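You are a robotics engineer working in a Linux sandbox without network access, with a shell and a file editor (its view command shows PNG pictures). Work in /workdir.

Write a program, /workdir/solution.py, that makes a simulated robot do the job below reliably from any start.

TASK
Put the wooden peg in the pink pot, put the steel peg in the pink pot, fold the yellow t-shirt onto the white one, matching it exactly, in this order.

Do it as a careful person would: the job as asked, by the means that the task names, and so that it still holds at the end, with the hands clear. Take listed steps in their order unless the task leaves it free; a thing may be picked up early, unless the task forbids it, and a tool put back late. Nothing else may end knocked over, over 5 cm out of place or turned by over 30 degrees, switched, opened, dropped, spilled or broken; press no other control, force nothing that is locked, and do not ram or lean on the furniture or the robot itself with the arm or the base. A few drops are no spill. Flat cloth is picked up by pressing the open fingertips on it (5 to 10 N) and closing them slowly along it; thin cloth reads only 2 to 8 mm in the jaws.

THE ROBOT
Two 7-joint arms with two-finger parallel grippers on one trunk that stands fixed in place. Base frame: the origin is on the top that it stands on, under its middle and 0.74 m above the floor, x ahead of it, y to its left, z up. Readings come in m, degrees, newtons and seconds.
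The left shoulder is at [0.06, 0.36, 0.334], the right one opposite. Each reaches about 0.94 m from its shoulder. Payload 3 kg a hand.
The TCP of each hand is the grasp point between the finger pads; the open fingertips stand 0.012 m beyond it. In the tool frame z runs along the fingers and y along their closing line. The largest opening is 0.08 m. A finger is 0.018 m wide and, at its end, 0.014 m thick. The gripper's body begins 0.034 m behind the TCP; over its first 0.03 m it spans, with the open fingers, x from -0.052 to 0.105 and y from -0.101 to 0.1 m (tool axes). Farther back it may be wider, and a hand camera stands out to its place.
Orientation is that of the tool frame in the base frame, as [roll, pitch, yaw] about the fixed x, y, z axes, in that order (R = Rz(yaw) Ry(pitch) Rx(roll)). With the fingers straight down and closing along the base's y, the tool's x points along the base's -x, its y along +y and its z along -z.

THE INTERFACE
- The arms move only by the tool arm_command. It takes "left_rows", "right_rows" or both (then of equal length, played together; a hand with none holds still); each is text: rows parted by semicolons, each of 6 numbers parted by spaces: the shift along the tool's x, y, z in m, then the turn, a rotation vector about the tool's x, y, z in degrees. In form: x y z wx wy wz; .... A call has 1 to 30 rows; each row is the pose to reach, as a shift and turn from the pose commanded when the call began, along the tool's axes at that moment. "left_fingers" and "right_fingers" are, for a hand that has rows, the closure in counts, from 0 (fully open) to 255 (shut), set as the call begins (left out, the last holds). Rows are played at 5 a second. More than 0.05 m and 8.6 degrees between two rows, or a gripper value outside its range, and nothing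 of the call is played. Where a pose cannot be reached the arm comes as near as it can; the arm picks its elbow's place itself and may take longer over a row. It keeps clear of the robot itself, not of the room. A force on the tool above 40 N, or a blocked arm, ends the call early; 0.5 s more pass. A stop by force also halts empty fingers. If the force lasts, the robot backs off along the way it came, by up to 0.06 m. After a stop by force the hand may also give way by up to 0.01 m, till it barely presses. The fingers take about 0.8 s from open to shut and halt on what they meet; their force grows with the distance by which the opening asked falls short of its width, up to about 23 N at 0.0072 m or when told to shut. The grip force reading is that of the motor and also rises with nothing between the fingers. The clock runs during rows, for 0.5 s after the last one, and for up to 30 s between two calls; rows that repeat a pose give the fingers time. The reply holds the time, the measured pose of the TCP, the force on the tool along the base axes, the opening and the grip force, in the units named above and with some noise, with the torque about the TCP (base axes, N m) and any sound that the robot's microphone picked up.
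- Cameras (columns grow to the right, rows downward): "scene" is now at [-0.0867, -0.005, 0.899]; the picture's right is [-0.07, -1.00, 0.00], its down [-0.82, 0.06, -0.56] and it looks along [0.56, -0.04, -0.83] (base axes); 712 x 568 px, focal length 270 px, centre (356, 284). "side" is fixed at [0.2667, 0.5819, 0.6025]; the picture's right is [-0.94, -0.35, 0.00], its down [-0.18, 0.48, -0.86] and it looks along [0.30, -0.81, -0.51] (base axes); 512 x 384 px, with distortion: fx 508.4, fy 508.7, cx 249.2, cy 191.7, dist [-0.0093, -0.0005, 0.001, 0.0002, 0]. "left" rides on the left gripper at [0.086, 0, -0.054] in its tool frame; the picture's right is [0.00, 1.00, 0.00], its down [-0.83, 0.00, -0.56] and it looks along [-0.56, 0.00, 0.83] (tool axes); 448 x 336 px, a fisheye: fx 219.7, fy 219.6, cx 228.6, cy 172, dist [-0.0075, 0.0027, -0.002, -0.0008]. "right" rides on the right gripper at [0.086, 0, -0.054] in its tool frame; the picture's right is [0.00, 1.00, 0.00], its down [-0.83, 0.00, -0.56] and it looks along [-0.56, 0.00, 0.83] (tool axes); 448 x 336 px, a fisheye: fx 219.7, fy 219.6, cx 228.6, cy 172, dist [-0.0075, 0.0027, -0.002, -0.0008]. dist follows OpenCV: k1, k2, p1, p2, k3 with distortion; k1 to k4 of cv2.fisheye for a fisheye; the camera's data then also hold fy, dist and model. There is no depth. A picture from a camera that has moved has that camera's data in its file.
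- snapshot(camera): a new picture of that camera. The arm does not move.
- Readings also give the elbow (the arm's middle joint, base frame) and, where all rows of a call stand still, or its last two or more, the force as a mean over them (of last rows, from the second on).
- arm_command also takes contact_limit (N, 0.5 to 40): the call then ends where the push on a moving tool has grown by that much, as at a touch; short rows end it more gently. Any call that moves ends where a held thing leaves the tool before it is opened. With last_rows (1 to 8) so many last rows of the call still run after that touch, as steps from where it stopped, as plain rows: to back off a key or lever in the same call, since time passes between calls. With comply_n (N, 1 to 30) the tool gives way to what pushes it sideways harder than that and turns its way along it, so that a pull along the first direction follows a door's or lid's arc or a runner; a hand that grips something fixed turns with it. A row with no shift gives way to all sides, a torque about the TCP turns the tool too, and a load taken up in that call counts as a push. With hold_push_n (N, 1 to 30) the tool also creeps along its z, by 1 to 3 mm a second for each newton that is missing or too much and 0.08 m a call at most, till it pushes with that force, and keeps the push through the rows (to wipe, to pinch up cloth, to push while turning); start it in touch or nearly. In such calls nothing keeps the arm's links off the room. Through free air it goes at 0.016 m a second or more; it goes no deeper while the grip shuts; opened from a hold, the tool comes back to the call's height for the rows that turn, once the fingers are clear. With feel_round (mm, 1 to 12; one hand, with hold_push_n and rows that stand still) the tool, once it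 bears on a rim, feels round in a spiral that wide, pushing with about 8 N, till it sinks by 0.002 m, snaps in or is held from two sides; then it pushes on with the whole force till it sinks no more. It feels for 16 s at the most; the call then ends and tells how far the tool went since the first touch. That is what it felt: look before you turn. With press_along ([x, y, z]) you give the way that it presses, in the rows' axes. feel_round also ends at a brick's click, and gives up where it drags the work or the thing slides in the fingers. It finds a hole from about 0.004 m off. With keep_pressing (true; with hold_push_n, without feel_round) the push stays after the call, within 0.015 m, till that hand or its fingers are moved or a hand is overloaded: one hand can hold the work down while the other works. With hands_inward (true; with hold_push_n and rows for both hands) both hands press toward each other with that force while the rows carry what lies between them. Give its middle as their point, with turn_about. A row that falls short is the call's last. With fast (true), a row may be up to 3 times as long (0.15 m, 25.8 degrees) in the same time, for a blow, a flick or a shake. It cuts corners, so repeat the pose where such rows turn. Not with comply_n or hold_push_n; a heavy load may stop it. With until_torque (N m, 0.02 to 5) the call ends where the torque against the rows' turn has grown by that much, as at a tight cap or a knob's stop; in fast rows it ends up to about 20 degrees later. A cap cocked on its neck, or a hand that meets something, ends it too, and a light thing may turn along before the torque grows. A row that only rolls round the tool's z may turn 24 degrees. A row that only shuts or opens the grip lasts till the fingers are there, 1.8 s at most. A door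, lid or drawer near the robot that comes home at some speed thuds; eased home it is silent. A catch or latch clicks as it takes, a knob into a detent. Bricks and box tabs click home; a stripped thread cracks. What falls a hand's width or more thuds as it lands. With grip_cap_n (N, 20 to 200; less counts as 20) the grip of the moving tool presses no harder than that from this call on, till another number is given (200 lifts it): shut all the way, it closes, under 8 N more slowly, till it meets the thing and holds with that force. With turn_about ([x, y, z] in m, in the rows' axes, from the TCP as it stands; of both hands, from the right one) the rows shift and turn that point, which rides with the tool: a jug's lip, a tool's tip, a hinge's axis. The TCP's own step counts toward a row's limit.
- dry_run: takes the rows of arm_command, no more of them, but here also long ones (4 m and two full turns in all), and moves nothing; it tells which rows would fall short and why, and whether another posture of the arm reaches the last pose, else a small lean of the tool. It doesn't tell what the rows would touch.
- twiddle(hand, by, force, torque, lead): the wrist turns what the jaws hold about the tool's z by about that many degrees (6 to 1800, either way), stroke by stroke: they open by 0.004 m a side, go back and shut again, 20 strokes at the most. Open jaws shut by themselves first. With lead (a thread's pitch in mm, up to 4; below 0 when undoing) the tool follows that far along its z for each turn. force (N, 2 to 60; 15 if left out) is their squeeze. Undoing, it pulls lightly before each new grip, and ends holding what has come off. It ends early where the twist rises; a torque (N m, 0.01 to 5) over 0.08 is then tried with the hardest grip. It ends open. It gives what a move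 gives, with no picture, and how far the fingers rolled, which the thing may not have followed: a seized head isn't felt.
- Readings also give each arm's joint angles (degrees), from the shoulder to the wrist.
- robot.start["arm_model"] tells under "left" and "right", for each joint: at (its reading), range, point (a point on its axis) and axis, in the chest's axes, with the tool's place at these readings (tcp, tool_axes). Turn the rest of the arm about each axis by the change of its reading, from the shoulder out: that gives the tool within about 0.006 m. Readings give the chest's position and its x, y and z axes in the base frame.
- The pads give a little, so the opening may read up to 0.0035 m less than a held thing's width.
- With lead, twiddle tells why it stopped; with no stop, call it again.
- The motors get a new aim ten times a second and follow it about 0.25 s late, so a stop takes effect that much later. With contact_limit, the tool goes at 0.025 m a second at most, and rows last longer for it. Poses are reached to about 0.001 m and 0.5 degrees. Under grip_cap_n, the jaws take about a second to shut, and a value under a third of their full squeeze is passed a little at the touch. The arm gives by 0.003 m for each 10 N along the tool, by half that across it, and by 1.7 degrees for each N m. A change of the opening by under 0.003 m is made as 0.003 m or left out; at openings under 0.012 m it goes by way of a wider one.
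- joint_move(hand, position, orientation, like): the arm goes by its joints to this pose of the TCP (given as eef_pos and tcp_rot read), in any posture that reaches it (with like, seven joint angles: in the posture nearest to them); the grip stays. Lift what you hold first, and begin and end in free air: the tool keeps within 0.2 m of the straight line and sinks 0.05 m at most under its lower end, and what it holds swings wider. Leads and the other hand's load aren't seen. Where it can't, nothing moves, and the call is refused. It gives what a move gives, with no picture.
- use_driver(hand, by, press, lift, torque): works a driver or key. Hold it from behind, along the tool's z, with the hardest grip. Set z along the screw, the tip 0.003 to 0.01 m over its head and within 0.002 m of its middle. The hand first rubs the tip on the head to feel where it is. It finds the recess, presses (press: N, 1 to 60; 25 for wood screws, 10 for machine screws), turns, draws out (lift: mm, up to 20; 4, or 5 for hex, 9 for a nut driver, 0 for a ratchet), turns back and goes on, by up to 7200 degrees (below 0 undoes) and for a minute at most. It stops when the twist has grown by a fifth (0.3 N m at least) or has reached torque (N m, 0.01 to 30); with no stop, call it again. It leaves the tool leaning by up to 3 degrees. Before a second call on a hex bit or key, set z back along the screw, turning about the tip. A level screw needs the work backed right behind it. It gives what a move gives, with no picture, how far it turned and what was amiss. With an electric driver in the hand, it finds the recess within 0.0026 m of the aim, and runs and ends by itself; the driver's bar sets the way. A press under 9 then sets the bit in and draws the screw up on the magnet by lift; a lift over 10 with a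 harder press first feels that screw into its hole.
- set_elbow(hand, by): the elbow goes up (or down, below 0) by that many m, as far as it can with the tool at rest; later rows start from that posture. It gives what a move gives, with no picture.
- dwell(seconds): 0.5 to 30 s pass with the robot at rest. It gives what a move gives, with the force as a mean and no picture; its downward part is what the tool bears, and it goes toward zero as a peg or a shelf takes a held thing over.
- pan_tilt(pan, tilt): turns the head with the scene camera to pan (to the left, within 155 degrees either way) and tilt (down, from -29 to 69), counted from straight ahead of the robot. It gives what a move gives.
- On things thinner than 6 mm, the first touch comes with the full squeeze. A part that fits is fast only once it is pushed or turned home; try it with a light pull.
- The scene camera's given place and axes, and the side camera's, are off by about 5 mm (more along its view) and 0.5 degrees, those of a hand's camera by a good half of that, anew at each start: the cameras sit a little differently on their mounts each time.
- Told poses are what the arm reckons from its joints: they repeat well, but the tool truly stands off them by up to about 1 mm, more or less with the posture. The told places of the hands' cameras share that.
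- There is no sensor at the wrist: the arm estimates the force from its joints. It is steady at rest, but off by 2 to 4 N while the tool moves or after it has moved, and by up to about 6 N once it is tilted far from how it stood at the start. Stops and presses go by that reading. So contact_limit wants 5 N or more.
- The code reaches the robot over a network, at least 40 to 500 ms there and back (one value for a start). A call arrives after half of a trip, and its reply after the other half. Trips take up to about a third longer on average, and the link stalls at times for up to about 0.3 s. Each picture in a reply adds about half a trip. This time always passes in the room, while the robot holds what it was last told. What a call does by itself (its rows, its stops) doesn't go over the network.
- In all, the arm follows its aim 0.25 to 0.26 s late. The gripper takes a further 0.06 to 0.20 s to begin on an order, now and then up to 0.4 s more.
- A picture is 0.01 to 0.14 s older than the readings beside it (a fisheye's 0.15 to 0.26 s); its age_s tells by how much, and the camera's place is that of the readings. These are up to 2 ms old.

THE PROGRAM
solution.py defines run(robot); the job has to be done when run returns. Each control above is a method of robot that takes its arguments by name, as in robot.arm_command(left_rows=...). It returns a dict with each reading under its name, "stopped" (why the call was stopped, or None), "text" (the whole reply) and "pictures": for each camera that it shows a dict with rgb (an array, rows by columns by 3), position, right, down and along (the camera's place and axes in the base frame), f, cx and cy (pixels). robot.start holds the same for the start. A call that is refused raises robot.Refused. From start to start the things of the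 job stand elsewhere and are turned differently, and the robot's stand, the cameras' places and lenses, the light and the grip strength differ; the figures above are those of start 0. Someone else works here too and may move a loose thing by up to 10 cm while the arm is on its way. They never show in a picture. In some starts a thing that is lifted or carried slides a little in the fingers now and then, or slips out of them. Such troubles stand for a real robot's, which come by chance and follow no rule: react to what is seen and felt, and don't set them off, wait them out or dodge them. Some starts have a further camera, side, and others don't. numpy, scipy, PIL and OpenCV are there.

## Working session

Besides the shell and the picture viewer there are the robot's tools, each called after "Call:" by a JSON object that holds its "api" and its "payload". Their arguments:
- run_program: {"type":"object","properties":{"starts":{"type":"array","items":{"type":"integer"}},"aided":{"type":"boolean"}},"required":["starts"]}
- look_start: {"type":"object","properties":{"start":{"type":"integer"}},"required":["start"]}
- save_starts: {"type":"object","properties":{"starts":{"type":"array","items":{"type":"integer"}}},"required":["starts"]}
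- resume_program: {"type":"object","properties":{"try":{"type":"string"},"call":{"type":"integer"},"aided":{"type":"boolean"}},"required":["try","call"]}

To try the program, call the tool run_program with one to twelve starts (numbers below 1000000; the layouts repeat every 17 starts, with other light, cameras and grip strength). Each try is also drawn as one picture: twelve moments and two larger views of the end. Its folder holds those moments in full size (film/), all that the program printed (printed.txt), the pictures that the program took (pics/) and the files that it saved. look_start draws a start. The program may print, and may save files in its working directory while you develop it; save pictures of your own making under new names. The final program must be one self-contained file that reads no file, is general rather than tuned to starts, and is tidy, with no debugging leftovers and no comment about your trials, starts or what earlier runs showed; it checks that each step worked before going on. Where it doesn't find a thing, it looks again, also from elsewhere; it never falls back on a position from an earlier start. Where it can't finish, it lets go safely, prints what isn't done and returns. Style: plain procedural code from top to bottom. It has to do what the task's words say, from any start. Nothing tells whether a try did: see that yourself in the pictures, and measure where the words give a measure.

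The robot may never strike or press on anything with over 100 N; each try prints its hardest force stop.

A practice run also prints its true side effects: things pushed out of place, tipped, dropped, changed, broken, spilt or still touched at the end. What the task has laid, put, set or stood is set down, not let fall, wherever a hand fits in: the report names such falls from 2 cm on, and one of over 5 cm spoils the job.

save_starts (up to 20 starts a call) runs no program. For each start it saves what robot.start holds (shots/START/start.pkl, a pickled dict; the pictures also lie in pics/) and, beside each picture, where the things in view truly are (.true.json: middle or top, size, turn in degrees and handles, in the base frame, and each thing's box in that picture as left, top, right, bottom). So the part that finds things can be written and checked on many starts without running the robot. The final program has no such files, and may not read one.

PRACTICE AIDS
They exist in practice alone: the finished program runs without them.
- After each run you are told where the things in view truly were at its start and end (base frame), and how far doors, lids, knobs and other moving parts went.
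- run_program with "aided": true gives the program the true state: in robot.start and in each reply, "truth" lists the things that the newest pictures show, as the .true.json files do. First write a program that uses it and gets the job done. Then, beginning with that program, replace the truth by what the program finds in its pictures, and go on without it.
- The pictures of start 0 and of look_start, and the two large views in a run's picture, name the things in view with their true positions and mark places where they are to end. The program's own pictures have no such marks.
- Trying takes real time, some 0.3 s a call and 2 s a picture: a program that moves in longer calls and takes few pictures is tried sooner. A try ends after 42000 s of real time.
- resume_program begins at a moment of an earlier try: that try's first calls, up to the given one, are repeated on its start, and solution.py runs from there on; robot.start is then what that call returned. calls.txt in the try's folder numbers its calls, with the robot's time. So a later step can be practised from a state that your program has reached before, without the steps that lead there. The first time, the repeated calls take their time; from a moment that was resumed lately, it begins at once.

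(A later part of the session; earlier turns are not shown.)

View /workdir/v/m.png

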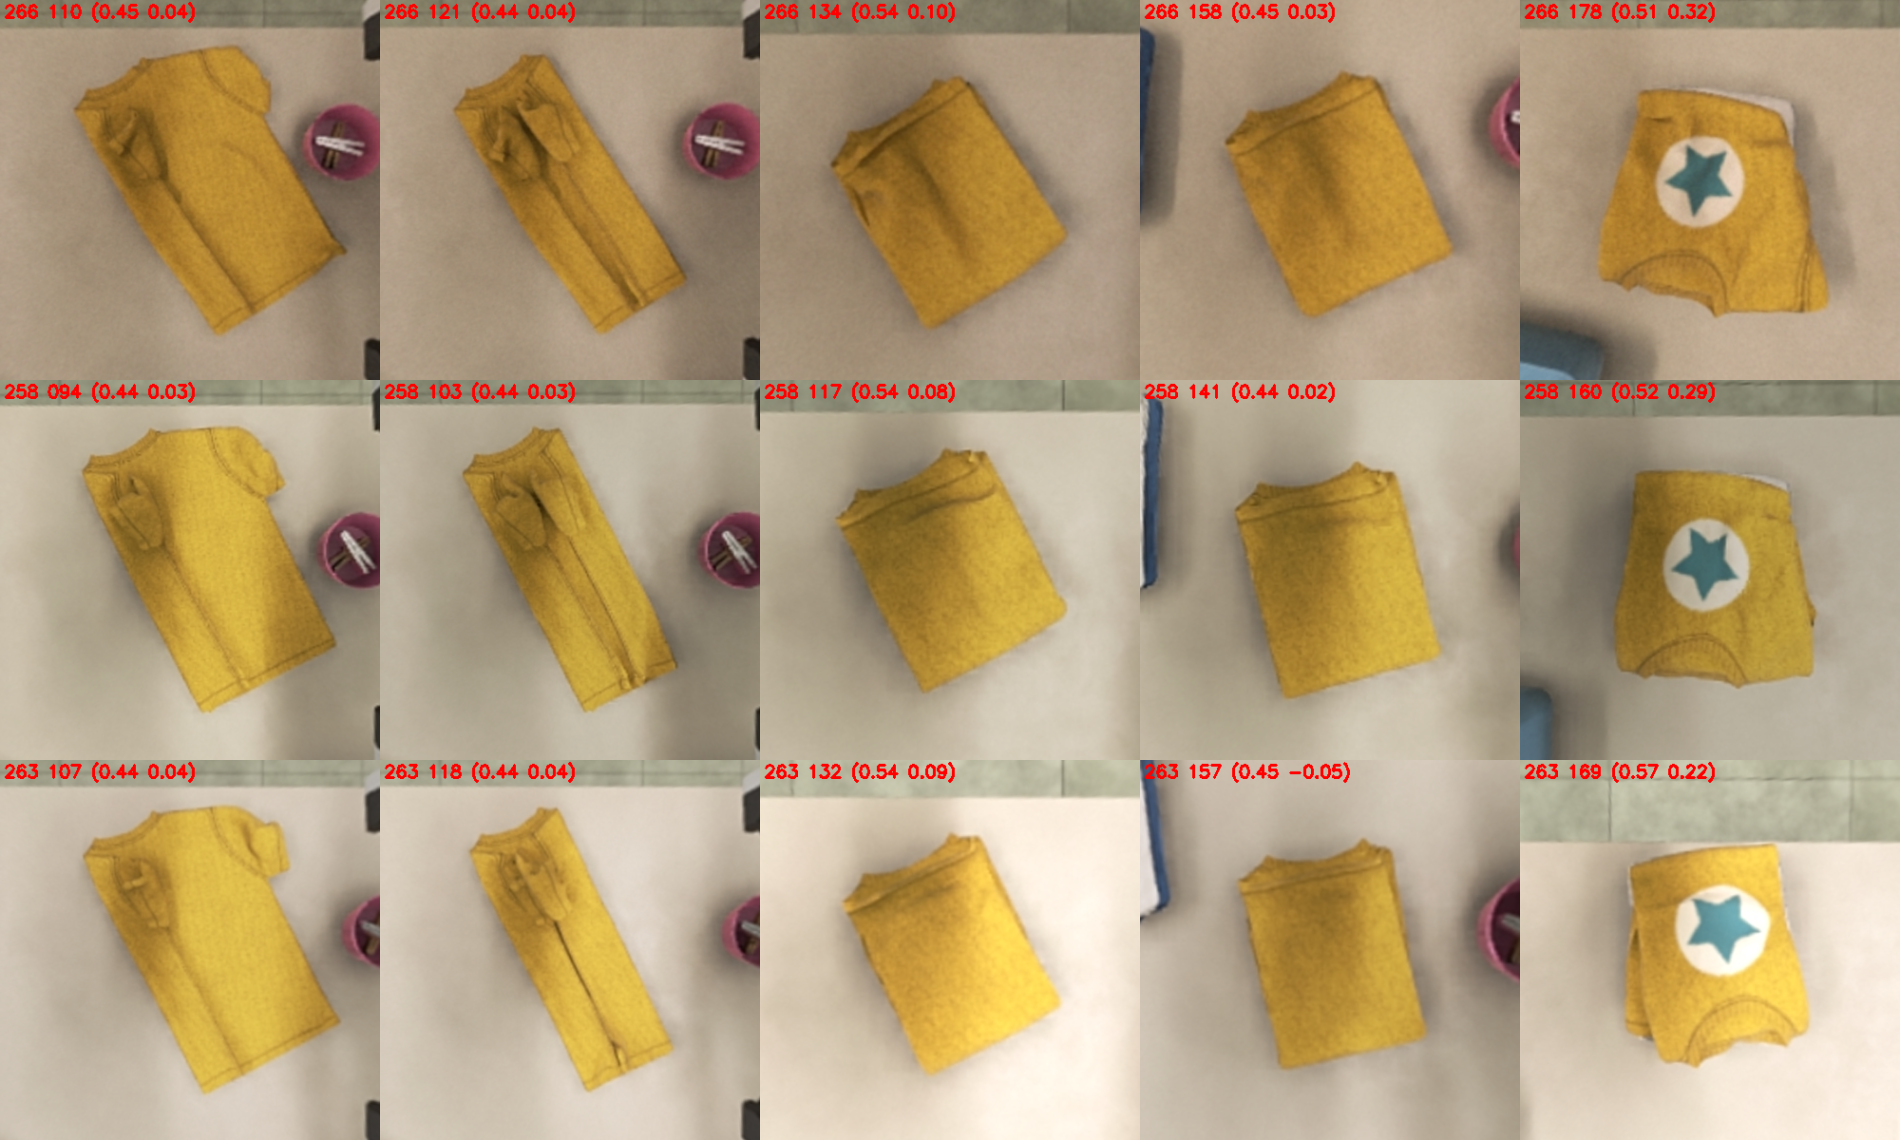

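```bash
cd /workdir; ls; ls dev; ls runs | tail -30; wc -l dev/[a-e]_*.py dev/z_debug.py
```

```text
dev
dev_015
dev_017
dev_020
dev_021
dev_025
dev_026
pics
runs
shots
solution.py
start0
v
a_base.py
act.py
b_see.py
base.py
build.py
c_plan.py
cam.py
coll.py
d_pegs.py
e1.py
e2.py
e3.py
e4.py
e5.py
e6.py
e7.py
e8.py
e_shirt.py
ed.py
exp.py
fake.py
fake2.py
fin.py
final_026.py
hang.py
hem.py
hem2.py
hf.py
hv.py
k1.py
k2.py
k3.py
lay.py
lg.py
looks.pkl
mk.sh
mont.py
mot.py
piles.pkl
pv.py
see.py
see2.py
seq.py
side.py
sq.py
sv.py
t1.py
t10.py
t11.py
t12.py
t13.py
t14.py
t15.py
t16.py
t17.py
t18.py
t19.py
t2.py
t20.py
t21.py
t22.py
t23.py
t24.py
t3.py
t4.py
t5.py
t6.py
t7.py
t8.py
t9.py
tk.py
tk2.py
top.py
x1.py
x2.py
x3.py
x4.py
z_debug.py
025_start247
025_start249
025_start250
025_start252
025_start253
026_start255
026_start256
026_start257
026_start258
026_start259
026_start260
026_start261
026_start267
026_start268
026_start269
026_start270
026_start271
027_start255
028_start255
028_start256
028_start258
028_start261
028_start262
028_start263
028_start264
028_start265
028_start266
028_start267
028_start270
028_start287
  292 dev/a_base.py
  274 dev/b_see.py
  119 dev/c_plan.py
  102 dev/d_pegs.py
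  414 dev/e_shirt.py
   57 dev/z_debug.py
 1258 total
```

```bash
cd /workdir; cat dev/a_base.py
```

```text
"""Puts two pegs in a pot, then folds a t-shirt and lays it on a pile of folded ones.

A hand's pose is [x, y, z, yaw, pitch, roll] in the base frame: fingers down, closing along yaw + 90,
the fingertips leaning toward yaw by pitch and to its left by roll. Lengths are in m, angles in degrees.
"""
import cv2
import numpy as np
from scipy import ndimage
from scipy.spatial.transform import Rotation

HANDS = ("left", "right")
SIDE = {"left": 1, "right": -1}
SHOULDER = {"left": np.array([0.06, 0.36]), "right": np.array([0.06, -0.36])}
MAST = np.zeros(2)
CAMERA = np.array([0.086, 0, -0.054])
WRIST = 0.21
TIP = 0.012

POT_RADIUS, POT_TOP = 0.055, 0.051
PEG_SIZE = np.array([0.072, 0.017, 0.016])
PILE_SIZE, PILE_TOP = np.array([0.229, 0.189]), 0.042
PILE_OUTLINE = [(0.108, 0), (0.103, 0.07), (0.09, 0.083), (0, 0.088), (-0.083, 0.09), (-0.094, 0.06), (-0.104, 0.042), (-0.097, 0)]
SHIRT_LENGTH, SHIRT_WIDTH, SLEEVE_SPAN = 0.425, 0.312, 0.452
SHIRT_OUTLINE = [(0, 0.159), (0.255, 0.161), (0.26, 0.195), (0.32, 0.196), (0.378, 0.167), (0.43, 0.05), (0.417, 0)]
FLAW_LIMITS = np.array([0.0008, 0.0006, 0.0045, 0.0017])
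HEM_GRIP = 0.142
PACKET_GRIP = 0.071
CREASES = (0.079, 0.089)
BULGE = np.array([0.02, 0.015])

CELL = 0.002
GRID = np.stack(np.meshgrid(np.arange(-0.2, 1.0, CELL), np.arange(-0.9, 1.0, CELL), indexing="ij"), -1)

S = {}


# ---------------------------------------------------------------- geometry

def other(hand):
    return HANDS[1 - HANDS.index(hand)]


def unit(angle):
    return np.array([np.cos(np.radians(angle)), np.sin(np.radians(angle))])


def heading(vector):
    return np.degrees(np.arctan2(vector[1], vector[0]))


def wrap(angle, period=360.0):
    return (angle + period / 2) % period - period / 2


def distance(a, b):
    return np.linalg.norm(np.asarray(a)[..., :2] - np.asarray(b)[..., :2], axis=-1)


def local(points, origin, angle):
    """Points as (along, to the left of) a heading."""
    return (points - origin) @ np.array([unit(angle), unit(angle + 90)]).T


def placed(points, origin, angle):
    return origin + np.asarray(points, float) @ np.array([unit(angle), unit(angle + 90)])


def mirrored(points):
    return [(s, side * t) for s, t in points for side in (1, -1)]


def span(points, axis, at, half=0.006):
    """Least and greatest of one coordinate, among the points whose other one is nearest to a value."""
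    off = np.abs(points[:, 1 - axis] - at)
    values = points[off < off.min() + half, axis]
    return np.array([values.min(), values.max()])


def box_of(points, angle, search):
    """The tightest rectangle near a heading: middle, heading, [length, width]."""
    boxes = [(a, *np.percentile(local(points, 0, a), [1.5, 98.5], axis=0)) for a in angle + np.arange(-search, search + 1.0)]
    angle, low, high = min(boxes, key=lambda box: np.prod(box[2] - box[1]))
    return placed((low + high) / 2, 0, angle), angle, (high - low) / 0.97


def axes(pose):
    return Rotation.from_euler("ZYX", [pose[3], -pose[4], pose[5]], degrees=True).as_matrix() @ np.diag([-1.0, 1.0, -1.0])


def lean(yaw, toward, angle):
    """Pitch and roll that lean the fingertips toward a heading."""
    return angle * unit(toward - yaw)


def eased(poses, nearest=0.345):
    """The hands' poses, leaned so that no wrist is too near its shoulder or too far from it. Close hands give way together."""
    leaned = {h: np.array(pose, float) for h, pose in poses.items()}
    for hand, pose in poses.items():
        wrist = distance(pose[:3] - WRIST * axes(pose)[:, 2], SHOULDER[hand])
        excess = wrist - np.clip(wrist, nearest, 0.76 - max(0, pose[2] - 0.15) ** 2)
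        angle = np.degrees(np.arcsin(np.clip(excess / WRIST, -0.45, 0.6)))
        for h in poses:
            if h == hand or excess < 0 and distance(poses[h], pose) < 0.2:
                leaned[h][4:] += lean(poses[h][3], heading(pose[:2] - SHOULDER[hand]), angle)
    return leaned


def wound(hand, yaw, place):
    """The yaw plus the whole turns that bring the last joint nearest to the middle of its range."""
    middle = heading(place[:2] - SHOULDER[hand]) - SIDE[hand] * 45
    return middle + wrap(yaw - middle)


def twist_cost(hand, yaw, place):
    """By how much the last joint would pass the safe part of its range."""
    return max(0, abs(yaw - heading(place[:2] - SHOULDER[hand]) + SIDE[hand] * 45) - 143)


def outward_yaws(across):
    return {"left": across - 180, "right": across}


def pair(middle, across, half, z, tilt=0):
    """Both hands side by side, cameras outward; across is the heading from the right hand to the left."""
    return eased({h: [*(middle + SIDE[h] * half * unit(across)), z, yaw, *lean(yaw, across - 90, tilt)]
                  for h, yaw in outward_yaws(across).items()})


def camera_pose(hand, place, height, yaw):
    """The pose, at about that yaw, in which the hand's camera looks down on a place with the wrist clear of the robot."""
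    def crowding(turn):
        wrist = place + 0.135 * unit(yaw + turn)
        return max(0, 0.26 - distance(wrist, SHOULDER[other(hand)]), 0.22 - distance(wrist, MAST)) + 1e-4 * abs(turn)

    pose = np.array([*place, height, wound(hand, yaw + min(range(-180, 180, 15), key=crowding), place), -21, 0])
    pose[:3] -= axes(pose) @ CAMERA
    return eased({hand: pose})[hand]


# ---------------------------------------------------------------- moving

def measured(hand):
    reply = S["reply"]
    turn = Rotation.from_euler("xyz", reply[hand + "_tcp_rot"], degrees=True).as_matrix() @ np.diag([-1.0, 1.0, -1.0])
    yaw, pitch, roll = Rotation.from_matrix(turn).as_euler("ZYX", degrees=True)
    place = np.array(reply[hand + "_eef_pos"], float)
    near = heading(place[:2] - SHOULDER[hand]) + SIDE[hand] * reply[hand + "_joint angles"][6]
    return np.array([*place, near + wrap(yaw - near), -pitch, roll])


def jaws(hand):
    return S["reply"][hand + "_gripper_width"]


def note(reply):
    """Keeps the reply; a hand that stopped or fell short goes on from where it is."""
    S["reply"] = reply
    trace(reply)  # DEBUG
    for hand in HANDS:
        now = measured(hand)
        off = np.abs(now - S["aim"][hand])
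        slack = 3 if now[2] < 0.09 else 1
        if reply.get("stopped") and hand in S["moving"] or off[:3].max() > 0.004 * slack or off[3:].max() > 1.8 * slack:
            say("   resync", hand, (now - S["aim"][hand]).round(3), reply.get("stopped"), remarks(reply))
            S["aim"][hand] = now


def between(hand, a, b, part, swing):
    """The pose part of the way from a to b; with swing, on an arc about the shoulder."""
    pose = a + (b - a) * part
    if swing:
        first, last = heading(a[:2] - SHOULDER[hand]), heading(b[:2] - SHOULDER[hand])
        radius = distance(a, SHOULDER[hand]) * (1 - part) + distance(b, SHOULDER[hand]) * part
        pose[:2] = SHOULDER[hand] + unit(first + part * wrap(last - first)) * radius
    return pose


def rows_to(legs, speed=0.22, after=None, swing=False):
    """Rows of poses, five a second, through the legs; rows and legs are lists of {hand: pose}."""
    rows = list(after or [])
    for leg in legs:
        start = rows[-1] if rows else S["aim"]
        at = lambda part: {h: between(h, start[h], np.array(leg[h], float), part, swing) for h in leg}
        steps = 10 * np.diff([list(at(part).values()) for part in np.linspace(0, 1, 11)], axis=0)
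        seconds = max(0.2, np.linalg.norm(steps[..., :3], axis=-1).max() / speed, np.linalg.norm(steps[..., 3:], axis=-1).max() / 38)
        count = int(np.ceil(seconds * 5 - 1e-6))
        rows += [at(k / count) for k in range(1, count + 1)]
    return rows


def rows_in_place(hands, count, shift=None):
    """Rows that give the jaws time, with a small shift in the first two."""
    offset = lambda h, k: (shift[h] if shift else np.zeros(3)) * min(1, k / 2) + [0, 0, 0.0003 * (1 - k % 2)]
    return [{h: S["aim"][h] + [*offset(h, k), 0, 0, 0] for h in hands} for k in range(1, count + 1)]


def as_arguments(rows):
    """Rows as the robot takes them: text, in the axes of each tool as it stands."""
    arguments = {}
    for hand in rows[0]:
        origin, back = S["aim"][hand], axes(S["aim"][hand]).T
        steps = [(*back @ (row[hand] - origin)[:3], *Rotation.from_matrix(back @ axes(row[hand])).as_rotvec(degrees=True)) for row in rows]
        arguments[hand + "_rows"] = "; ".join("%.5f %.5f %.5f %.3f %.3f %.3f" % step for step in steps)
    return arguments


def in_reach(legs):
    """Whether the arms can follow the legs without meeting each other or their limits."""
    reply = S["robot"].dry_run(**as_arguments(rows_to(legs, 0.245)[:30]))
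    say("   dry", reply["text"][:150])
    return "fall short" not in reply["text"]


def play(rows, opening=None, **options):
    """Plays rows in as few calls as may be. False if the robot stopped them."""
    S["moving"] = list(rows[0])
    while rows:
        count = min(30, len(rows))
        while count > 1 and any(abs(row[h][3] - S["aim"][h][3]) > 165 for row in rows[:count] for h in row):
            count -= 1
        fingers = {hand + "_fingers": int(round(255 * (1 - opening / 0.08))) for hand in rows[0] if opening is not None}
        reply = S["robot"].arm_command(**as_arguments(rows[:count]), **fingers, **options)
        end = rows[count - 1]
        S["aim"].update(end)
        note(reply)
        if reply["stopped"]:
            return False
        rows = rows[count:]
        if rows and any(S["aim"][h] is not end[h] for h in end):
            rows = rows_to(rows[:1]) + rows[1:]
    return True


def move(legs, opening=None, speed=0.22, **options):
    return play(rows_to(legs, speed), opening, **options)


def shifted(hands, shift, up):
    return {h: S["aim"][h] + [*shift, up, 0, 0, 0] for h in hands}


def arrived(goals):
    return all(np.linalg.norm(measured(h)[:3] - pose[:3]) < 0.01 for h, pose in goals.items())


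def unwind(hand, pose):
    """Goes to a pose by the joints, into the plain posture that has the elbow over the line from shoulder to wrist."""
    wrist = (pose[:3] - WRIST * axes(pose)[:, 2])[:2] - SHOULDER[hand]
    upper, elbow, lower = (np.interp(np.linalg.norm(wrist), [0.33, 0.76], ends) for ends in ((-12, 50), (166, 75), (27, 60)))
    like = [-SIDE[hand] * heading(wrist), upper, 0, elbow, 0, lower, np.clip(SIDE[hand] * (pose[3] - heading(wrist)), -205, 115)]
    turn = Rotation.from_matrix(axes(pose)).as_euler("xyz", degrees=True)
    try:
        reply = S["robot"].joint_move(hand=hand, position=pose[:3].tolist(), orientation=turn.tolist(), like=np.array(like).tolist())
    except S["robot"].Refused:
        say("   refused", hand, pose, __import__("sys").exc_info()[1])
        return
    say("   unwind", hand, S["reply"][hand + "_joint angles"], reply[hand + "_joint angles"])
    S["aim"][hand], S["moving"] = pose, [hand]
    note(reply)


def travel(goals, opening=None, askew=32):
    """Through free air. Arms that are in each other's way go in turn; high up, an elbow that swung aside is set straight."""
    goals = {h: np.array(pose, float) for h, pose in goals.items()}
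    play(rows_to([goals], swing=True), opening)
    for again in (False, True):
        for hand in sorted(goals, key=SIDE.get):
            swung = not again and abs(S["reply"][hand + "_joint angles"][2]) > askew
            if min(goals[hand][2], S["aim"][hand][2]) > 0.165 and (swung or not arrived({hand: goals[hand]})):
                unwind(hand, goals[hand])
            if not arrived({hand: goals[hand]}):
                play(rows_to([{hand: goals[hand]}], swing=True), opening)
    return arrived(goals)


def parked(hand, work=None):
    """A pose ahead of the hand's shoulder, or farther out if the other hand works near that shoulder."""
    outward = 25 if work is not None and distance(work, SHOULDER[hand]) < 0.32 else -5
    return np.array([*SHOULDER[hand] + 0.42 * unit(SIDE[hand] * outward), 0.3, S["aim"][hand][3], 0, 0])


def snap(camera):
    return keep(camera, S["robot"].snapshot(camera=camera))["pictures"][camera]


def look(hand, place, height, yaw):
    """A picture from over a place, with the other arm out of the way."""
    if distance(S["aim"]["left"], S["aim"]["right"]) < 0.2:
        travel({other(hand): parked(other(hand), place)})
    travel({hand: camera_pose(hand, place, height, yaw), other(hand): parked(other(hand), place)}, 0.08)
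    S["last look"] = snap(hand)
    return S["last look"]
```

```bash
cd /workdir; cat dev/e_shirt.py
```

```text
# ---------------------------------------------------------------- handling cloth

def see_shirt(place, height=0.57, z=0.005):
    shirt = S["shirt"] = need(search(lambda cam: find_shirt(cam, z), "left", place, height), "the yellow shirt was not found")
    say("see: area %.4f print %.4f" % (shirt["area"], shirt["print"]), truth("yellow"))
    tell("see")
    return shirt


def press_change(hand):
    """The change of height after which a hand presses with about 9 N.
    Near its shoulder the arm is stiff, so there it keeps off the bare table."""
    lowest = TIP - np.interp(distance(S["aim"][hand], SHOULDER[hand]), [0.36, 0.42], [0, 0.002])
    return np.clip(max(measured(hand)[2] - 0.0035, lowest) - S["aim"][hand][2], -0.002, 0.004)


def pinch(edges, into, yaws, opening=0.038, bite=0.022, floor=0.0, least=0.001, scoop=True):
    """Presses the open fingertips on the cloth's edge and closes them along it. True if every hand has cloth."""
    hands = list(edges)
    at = lambda z: {h: [*(edges[h] + unit(into) * (bite - opening / 2)), floor + TIP + z, yaws[h], 0, 0] for h in hands}
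    apart = edges[hands[0]] - edges[hands[-1]]
    wider = unit(heading(apart)) * max(0, 0.14 - np.linalg.norm(apart) / 2) * (len(hands) - 1)
    above = eased({h: pose + np.array([*wider * (1 if h == hands[0] else -1), 0, 0, 0, 0]) for h, pose in at(0.17).items()})
    if not travel(above, opening, 10 if np.linalg.norm(wider) > 0.04 else 32):
        return False
    for attempt in range(3):
        rows = rows_to([at(0.016)], 0.03) if attempt else rows_to([eased(at(0.085), 0.32), at(0.016)])
        play(rows_to([at(0)], 0.008, rows_to([at(0.006)], 0.025, rows)), opening)
        tell("pressed")
        if any(measured(h)[2] > floor + TIP + 0.02 for h in hands):
            if S["reply"]["stopped"]:
                return False
            continue
        shift = {h: np.array([*unit(into) * (opening / 2 - 0.004) * scoop, press_change(h)]) for h in hands}
        say("   change", [shift[h][2] for h in hands])
        if not play(rows_in_place(hands, 4, shift), 0):
            play(rows_in_place(hands, 4), 0)
        tell("shut")
        hands = [h for h in hands if jaws(h) < least]
        if not hands or attempt == 2:
            break
        bite, opening = bite + 0.01, opening + 0.006
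        play(rows_to([shifted(hands, (0, 0), 0.016)], 0.08, rows_in_place(hands, 3)), opening)
    return holding(edges)


def holding(hands):
    return all(0.001 <= jaws(h) < 0.025 for h in hands)


def let_go(hands, wipe=(0, 0), opening=0.04):
    """Opens the jaws, strokes the pinched edge flat and rises."""
    rows = rows_to([shifted(hands, wipe, 0.01)], 0.08, rows_in_place(hands, 4))
    rows = rows_to([eased({h: [*pose[:2], pose[2] + 0.1, pose[3], 0, 0] for h, pose in rows[-1].items()})], after=rows)
    if not play(rows, opening):
        move([shifted(hands, (0, 0), 0.1)], opening)


def carry(legs, speed=0.22):
    """Carries cloth along. True if every hand got to the end with it."""
    move(legs, speed=speed)
    tell("carried")
    return holding(legs[-1]) and all(np.linalg.norm(measured(h)[:3] - pose[:3]) < 0.03 for h, pose in legs[-1].items())


def put_down():
    """Lowers whatever the hands still hold to the table before they open."""
    hands = [h for h in HANDS if holding([h])]
    if hands:
        low = eased({h: [*S["aim"][h][:2], 0.07, S["aim"][h][3], 0, 0] for h in hands if S["aim"][h][2] > 0.07})
        if low and all(S["table"][cells(pose[:2])] for pose in low.values()):
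            move([low], speed=0.12)
    for hand in HANDS:
        if jaws(hand) < 0.03 or S["aim"][hand][2] < 0.1:
            let_go([hand], opening=0.05)


# ---------------------------------------------------------------- laying the shirt flat

def shake(toward):
    """Shakes the hanging shirt out and lets it come to rest."""
    play([shifted(HANDS, unit(toward) * 0.045 * (-1) ** k, 0) for k in range(6)] + [shifted(HANDS, (0, 0), 0)] * 4, fast=True)
    tell("shaken")
    return holding(HANDS)


def spread(points):
    """Takes the two points that are farthest apart, at the end that hung free if there is one,
    draws them taut in the air and lays the shirt down."""
    if S["free end"] is not None:
        along = points @ unit(S["free end"])
        points = points[along > along.max() - 0.35 * np.ptp(along)]
    hull = cv2.convexHull(points.astype(np.float32))[:, 0].astype(float)
    gaps = distance(hull[:, None], hull[None])
    a, b = hull[list(np.unravel_index(gaps.argmax(), gaps.shape))]
    ends = assign(a, b, heading(a - b) + 90)
    across = wrap(heading(ends["left"] - ends["right"]) - 90) + 90
    end, angle = spreading_place(points.mean(0))
    at = lambda s, z, half: pair(end + unit(angle) * s, angle + 90, min(half, SLEEVE_SPAN / 2 - 0.022), z)
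    half = max(gaps.max() / 2 - 0.022, PACKET_GRIP)
    grips = {h: (a + b) / 2 + SIDE[h] * half * unit(across) for h in HANDS}
    if not pinch(grips, across - 90, outward_yaws(across), 0.05, 0.025, scoop=False):
        return None
    if not carry([shifted(HANDS, (0, 0), 0.08), at(-0.28, 0.45, half)]):
        return None
    move([at(-0.28, 0.45, SLEEVE_SPAN)], speed=0.025, contact_limit=8)
    tell("taut")
    half = distance(*map(measured, HANDS)) / 2 - 0.008 * bool(S["reply"]["stopped"])
    if not (carry([at(-0.28, 0.45, half)]) and shake(angle) and carry([at(-0.34, 0.38, half), at(0, 0.035, half)])):
        return None
    let_go(HANDS, unit(angle) * 0.02, 0.05)
    S["shirt"]["middle"], S["free end"] = end - unit(angle) * 0.12, angle + 180
    return "spread"


def print_in_sight():
    """Whether the head's camera sees the print on the shirt that hangs by its hem."""
    cam = snap("scene")
    middle = (S["aim"]["left"] + S["aim"]["right"])[:3] / 2 - [0, 0, 0.3]
    column, row = project(cam, middle).astype(int)
    count = coloured(cam["rgb"], "teal")[max(row - 14, 0):row + 14, max(column - 18, 0):column + 18].sum()
    say("   print pixels", count)
    return count > 12


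def hang_out(hem, faces_right):
    """Hangs the shirt by its hem. Lays it back up for folding or, if it faces the wrong way, aside for the hands to change corners."""
    corners = dict(zip(HANDS, hem["corners"]))
    across = wrap(heading(corners["left"] - corners["right"]) - 90) + 90
    if not -25 < across < 205:
        corners, across = dict(zip(HANDS, hem["corners"][::-1])), wrap(across + 90) + 90
    half = min(HEM_GRIP, distance(*hem["corners"]) / 2) + 0.005
    origin, angle = folding_place()
    at = lambda s, z, tilt=0: pair(origin + unit(angle) * s, angle + 90, half, z, tilt)
    if not pinch({h: corners[h] - SIDE[h] * 0.014 * unit(across) for h in HANDS}, hem["angle"], outward_yaws(across), 0.035, 0.02):
        return None
    if not (carry([shifted(HANDS, unit(hem["angle"]) * 0.08, 0.2), at(0.27, 0.5)]) and shake(angle) and carry([at(0.42, 0.48, 10)], 0.15)):
        return None
    if faces_right or faces_right is None and print_in_sight():
        outcome, legs = "flat", [at(0.42, 0.44, 10), at(0.24, 0.25), at(0.07, 0.07), at(0, 0.025)]
    else:
        start, across = origin + unit(angle) * 0.3, angle + 90
        origin, angle = turning_place()
        at = lambda s, z: pair(origin + unit(angle) * s, angle - 90 + 70 * (z - 0.024), half, z)
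        halfway = pair((start + origin + unit(angle) * 0.2) / 2, (across + angle - 60) / 2, half, 0.48)
        outcome, legs = "aside", [halfway, at(0.3, 0.47), at(0.3, 0.43), at(0.11, 0.24), at(0.165, 0.185), at(0.05, 0.06), at(0, 0.024)]
    if not carry(legs):
        return None
    let_go(HANDS, unit(angle) * -0.02)
    S["shirt"]["middle"], S["free end"] = origin + unit(angle) * 0.2, angle
    return outcome


def lay_flat():
    """Works the shirt until it lies open and back up. Gives it with its frame."""
    outcome, lays, misses = None, 0, 0
    for _ in range(12):
        shirt = see_shirt(S["shirt"]["middle"])
        hem = find_hem(shirt)
        origin, angle, length = body_frame(shirt, hem)
        wrong = flaws(shirt, origin, angle, length)
        say("   hem score %.3f length %.3f" % (hem["score"], length), origin.round(3), angle, wrong * 1e4, outcome)
        is_open = outcome == "flat" and hem["score"] > 0.9 and shirt["area"] > 0.12 and length > SHIRT_LENGTH - 0.035
        back_up = shirt["print"] < 0.0005
        lays += outcome == "flat"
        if is_open and back_up and np.all(wrong < FLAW_LIMITS * (1 + lays) / 2):
            return shirt, origin, angle, length
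        if hem["score"] < 0.85 or shirt["area"] < 0.06 or misses == 2 or outcome == "flat" and lays % 3 == 0:
            outcome = spread(shirt["points"])
        else:
            outcome = hang_out(hem, True if outcome == "aside" else back_up if is_open else None)
        misses = 0 if outcome else misses + 1
        if misses:
            S["free end"] = None
            put_down()
        need(misses < 4, "the shirt could not be taken up")
    raise RuntimeError("the shirt could not be laid flat")


# ---------------------------------------------------------------- folding

def fold_over(edges, goals, toward, end_z, **grip):
    """Pinches the edge points and turns them over onto the goal points."""
    away = {h: edges[h] - edges.get(other(h), SHOULDER[other(h)]) for h in edges}
    cost = lambda h, yaw: 0.1 * (twist_cost(h, yaw, edges[h]) + twist_cost(h, yaw, goals[h])) + unit(yaw) @ unit(heading(away[h]))
    yaws = {h: min((wound(h, toward + turn, edges[h]) for turn in (90, -90)), key=lambda yaw: cost(h, yaw)) for h in edges}
    if not pinch(edges, toward, yaws, **grip):
        return False
    starts = {h: S["aim"][h] for h in edges}
    ends = {h: goals[h] - unit(toward) * (unit(toward) @ (starts[h][:2] - edges[h]) + 0.004) for h in edges}

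    def arc(h, part):
        z = starts[h][2] + (end_z - starts[h][2]) * part + 0.375 * distance(ends[h], starts[h]) * np.sin(np.pi * part)
        return [*(starts[h][:2] + (ends[h] - starts[h][:2]) * (1 - np.cos(np.pi * part)) / 2), z, yaws[h], 0, 0]

    steps = max(8, int(max(distance(goals[h], edges[h]) for h in edges) / 0.028))
    parts = np.insert(np.linspace(0, 1, steps + 1)[1:], -1, 1 - 0.33 / steps)
    ways = [[eased({h: arc(h, part) for h in edges}, nearest) for part in parts] for nearest in (0.345, 0.3, 0.26)]
    done = carry(next(filter(in_reach, ways), ways[0]), 0.245)
    let_go(edges, unit(toward) * 0.02) if done else put_down()
    return done


def fold_sides(shirt, origin, angle, length):
    """Turns each side with its sleeve onto the back, the hem's end a little narrower. Gives the strip, or None."""
    for side in (1, -1):
        for attempt in range(3):
            points = local(shirt["points"], origin, angle) * [1, side]
            hem = np.array([span(points, 0, min(0.13, span(points, 1, 0.025)[1] - 0.02))[0] + 0.016, span(points, 1, 0.025)[1]])
            sleeve = np.array([length - 0.065, span(points, 1, length - 0.065, 0.004)[1]])
            if attempt and points[:, 1].max() > sleeve[1] + 0.02:
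                sleeve = points[np.argmax(points[:, 1] - (points[:, 0] < 0.2))]
            moves = [(placed([s, side * t], origin, angle), placed([s, side * (2 * crease - t)], origin, angle), t - crease)
                     for (s, t), crease in zip((hem, sleeve), CREASES)]
            say("   side", side, hem, sleeve)
            hands = {h: moves[place is not moves[0][0]] for h, place in assign(moves[0][0], moves[1][0], angle + 90).items()}
            hands = {h: job for h, job in hands.items() if job[2] > 0.03}
            if not hands:
                break
            if attempt == 2:
                return None
            if not fold_over({h: job[0] for h, job in hands.items()}, {h: job[1] for h, job in hands.items()}, angle - 90 * side, 0.024):
                put_down()
            shirt = see_shirt(origin + unit(angle) * 0.21, 0.5)
    return shirt


def fold_half(strip, origin, angle):
    """Turns the hem onto the shoulders, a little short of them. Gives the packet, or None."""
    points = local(strip["points"], origin, angle)
    low, high = (np.mean([span(points, 1, s).mean() for s in stretch]) for stretch in ((0.02, 0.04, 0.06), (0.3, 0.33, 0.36)))
    neck = span(points, 0, high, 0.07)[1]
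    edges = {h: placed([span(points, 0, low + SIDE[h] * PACKET_GRIP)[0], low + SIDE[h] * PACKET_GRIP], origin, angle) for h in HANDS}
    goals = {h: placed([neck - P("short", 0.012), high + SIDE[h] * PACKET_GRIP], origin, angle) for h in HANDS}
    if not fold_over(edges, goals, angle, 0.032, opening=0.04, bite=0.024, floor=0.002):
        put_down()
    return see_packet(origin + unit(angle) * 0.32, angle)


def see_packet(place, angle, floor=0.0):
    """The folded shirt's outline and rectangle; the heading runs from its fold into it."""
    packet = see_shirt(place, 0.42, floor + 0.015)
    packet["middle"], packet["angle"], packet["size"] = box_of(packet["points"], angle, 15)
    packet["neat"] = np.abs(packet["size"] + BULGE - PILE_SIZE).max() < 0.025 and packet["area"] > 0.88 * np.prod(packet["size"])
    say("   packet", packet["middle"].round(3), packet["angle"], packet["size"].round(3), "fill %.3f" % (packet["area"] / np.prod(packet["size"])), packet["neat"])
    return packet


def fold_shirt():
    """Gives the shirt folded to the pile's size, back up."""
    for _ in range(2):
        shirt, origin, angle, length = lay_flat()
        packet = fold_sides(shirt, origin, angle, length)
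        for _ in range(3 if packet else 0):
            packet = fold_half(packet, origin, angle)
            if P("redo", False) and not S.get("redone"): S["redone"] = True; break  # DEBUG
            if packet["neat"]:
                return packet
            if packet["size"][0] < 0.38 or packet["size"][1] > 0.22:
                break
    raise RuntimeError("the shirt did not fold neatly")


# ---------------------------------------------------------------- stacking

def take_fold(packet, floor=0.0):
    """Pinches all layers of the folded shirt near both ends of its fold."""
    middle, angle = packet["middle"], packet["angle"]
    points = local(packet["points"], middle, angle)
    across = wrap(angle, 180) + 90
    edges = [placed([span(points, 0, t)[0], t], middle, angle) for t in (PACKET_GRIP, -PACKET_GRIP)]
    edges = dict(zip(HANDS, sorted(edges, key=lambda edge: -edge @ unit(across))))
    return pinch(edges, angle, outward_yaws(across), P("fw", 0.052), P("fbite", 0.03), floor + 0.004, least=0.004)


def draw_back(packet):
    """Draws the folded shirt along the table to where it is out of the pile's way. Gives its middle and heading there."""
    for _ in range(3):
        fold = packet["middle"] - unit(packet["angle"]) * packet["size"][0] / 2
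        place, angle = resting_place(fold, packet["angle"])
        if distance(place, fold) < 0.02:
            return packet["middle"], packet["angle"]
        ends = [pair(place + unit(angle) * 0.012, angle + 90, PACKET_GRIP, z) for z in (0.03, 0.024)]
        drawn = take_fold(packet) and carry([shifted(HANDS, unit(packet["angle"]) * -0.02, 0.014), *ends], 0.15)
        let_go(HANDS, unit(angle) * -0.02, 0.045)
        if drawn:
            return place + unit(angle) * 0.11, angle
        packet = see_packet(packet["middle"], packet["angle"])
    raise RuntimeError("the folded shirt could not be drawn out of the pile's way")


def push_pile(pile, goal, tilt):
    """Slides the pile with the open fingertips against the long side of its lowest shirt."""
    way = heading(goal["middle"] - pile["middle"])
    side = np.sign(np.sin(np.radians(pile["angle"] - way)))
    hand = best_hand(S["home"]["middle"])
    travel({other(hand): parked(other(hand))})

    def at(part, angle, gap, z):
        place = placed([0, side * (PILE_SIZE[1] / 2 + gap)], pile["middle"] + (goal["middle"] - pile["middle"]) * part, angle)
        return {hand: [*place, z, wound(hand, angle + 90 * side, S["home"]["middle"]), -tilt, 0]}

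    along = pile["angle"] + np.clip(wrap(way + 90 * side - pile["angle"]), -20, 20)
    z = P("push_z", 0.0165)
    travel(at(0, pile["angle"], 0.05, 0.16), 0.08)
    if move([at(0, pile["angle"], 0.042, 0.04)]) and move([at(0, pile["angle"], 0.04, z)], speed=0.06):
        way_there = [at(part, angle, 0.013, z) for part, angle in ((0, pile["angle"]), (0.2, along), (0.8, along))]
        move(way_there + [at(1, goal["angle"], 0.013, z + 0.001)], speed=0.08)
    tell("pushed")
    back = unit(goal["angle"] + 90 * side) * 0.025
    move([shifted([hand], back, 0.006), shifted([hand], 2 * back, 0.15)])


def see_pile(place):
    pile = need(search(find_pile, "left", place, 0.42), "the pile was not found")
    say("   pile", pile, truth("folded white"), truth("folded blue"))
    return pile


def lay_on(pile, packet):
    """Hangs the pinched shirt by its fold and lays it on the pile, collar first, which turns it front up."""
    length = packet["size"][0]
    hang, touch, end = length - 0.015, P("touch", -0.132), length / 2 - 0.019
    at = lambda s, z: pair(pile["middle"] + unit(pile["angle"]) * s, pile["angle"] + 90, PACKET_GRIP, PILE_TOP + TIP + z)
    lift = [eased(shifted(HANDS, unit(packet["angle"]) * s, z)) for s, z in ((0.03, 0.1), (0.11, 0.21), (0.13, 0.27))]
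    bulge = P("bulge", 0.014)
    down = [at(touch, hang), at((touch + end) / 2 + bulge, hang / 2 + bulge), at(end - 0.015, 0.035), at(end, 0.016)]
    if carry(lift + [at(touch - 0.02, hang + 0.04)], 0.15) and carry(down, 0.12):
        let_go(HANDS, unit(pile["angle"]) * 0.02, 0.05)


def matches(packet, pile):
    """Whether the shirt lies front up and square on the pile, neither over its edges nor short of them."""
    low, high = np.percentile(local(packet["points"], pile["middle"], pile["angle"]), [0.2, 99.8], axis=0)
    over = np.concatenate([high, -low]) - np.tile(PILE_SIZE / 2, 2)
    say("   misfit", over.round(3))
    return packet["neat"] and packet["print"] > 0.0005 and over.max() < 0.015 and over.min() > -0.025


def stack(packet):
    """Brings the pile within reach of both hands, lays the shirt on it and pushes it back. True if the shirt matches it."""
    home = pile = S["home"] = see_pile(S["pile"]["middle"])
    map_room()
    goal = stacking_place(home, SIDE[best_hand(home["middle"])])
    lane = pile_mask(home["middle"], home["angle"]) | pile_mask(goal["middle"], goal["angle"])
    map_room(morph(hull_mask(GRID[lane]), cv2.MORPH_DILATE, 0.015))
    place, angle, floor = *draw_back(packet), 0.0
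    for _ in range(3):
        if distance(pile["middle"], goal["middle"]) > 0.04:
            push_pile(pile, goal, 15)
            pile = S["away"] = see_pile(goal["middle"])
    for tries_left in (3, 2, 1, 0):
        packet = see_packet(place, angle, floor)
        done = floor > 0 and matches(packet, pile)
        if done or floor > 0 and not packet["neat"] or not tries_left:
            break
        if take_fold(packet, floor):
            lay_on(pile, packet)
            place, angle, floor = pile["middle"], pile["angle"] + 180, PILE_TOP
        put_down()
    snap("side") if "side" in S["robot"].start["pictures"] else None  # DEBUG
    return_pile(pile, packet)
    return done


def return_pile(pile, packet):
    """Pushes the pile back to where it stood. If the shirt covers it, that shows how far it went."""
    home, covered = S["home"], distance(packet["middle"], pile["middle"]) < 0.15
    for _ in range(3):
        if distance(pile["middle"], home["middle"]) < 0.025:
            break
        push_pile(pile, home, 32)
        if covered:
            before, packet = packet, see_packet(home["middle"], home["angle"] + 180, PILE_TOP)
            pile = {"middle": pile["middle"] + packet["middle"] - before["middle"],
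                    "angle": pile["angle"] + wrap(packet["angle"] - before["angle"])}
        else:
            pile = see_pile(home["middle"])
        say("   back", pile, home, truth("folded white"), truth("folded blue"))
    S["away"] = distance(pile["middle"], home["middle"]) > 0.045


# ---------------------------------------------------------------- the job

def run(robot):
    S.update(robot=robot, reply=robot.start, moving=[], away=None, table=np.ones(GRID.shape[:2], bool))
    S["aim"], S["free end"] = {hand: measured(hand) for hand in HANDS}, None
    todo = ["put the wooden peg in the pot", "put the steel peg in the pot", "fold the yellow shirt", "match it to the white one"]
    try:
        cams = survey()
        hand, below = choose_peg_hand(cams), None
        say("survey", hand, S["pile"], S["pot"], len(S["tubs"]), truth("pink"))
        for kind in ("wooden", "steel"):
            if P("redo", False): break  # DEBUG
            below = put_peg(hand, kind, cams, below)
            todo.pop(0)
        if P("pegs_only", False): return  # DEBUG
        map_room(pile_mask(S["pile"]["middle"], S["pile"]["angle"]))
        packet = fold_shirt()
        if P("redo", False): return  # DEBUG
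        todo.pop(0)
        need(stack(packet), "the shirt does not lie squarely on the pile")
        todo.pop(0)
    except (RuntimeError, robot.Refused) as trouble:
        say("TROUBLE", trouble, __import__("traceback").format_exc())
        print("Stopped:", trouble)
        put_down()
    travel({hand: parked(hand) for hand in HANDS}, 0.08)
    if S["away"]:
        todo.append("push the pile back to its place")
    print("Not done: " + "; ".join(todo) if todo else "Done.")
    tell("end")
```

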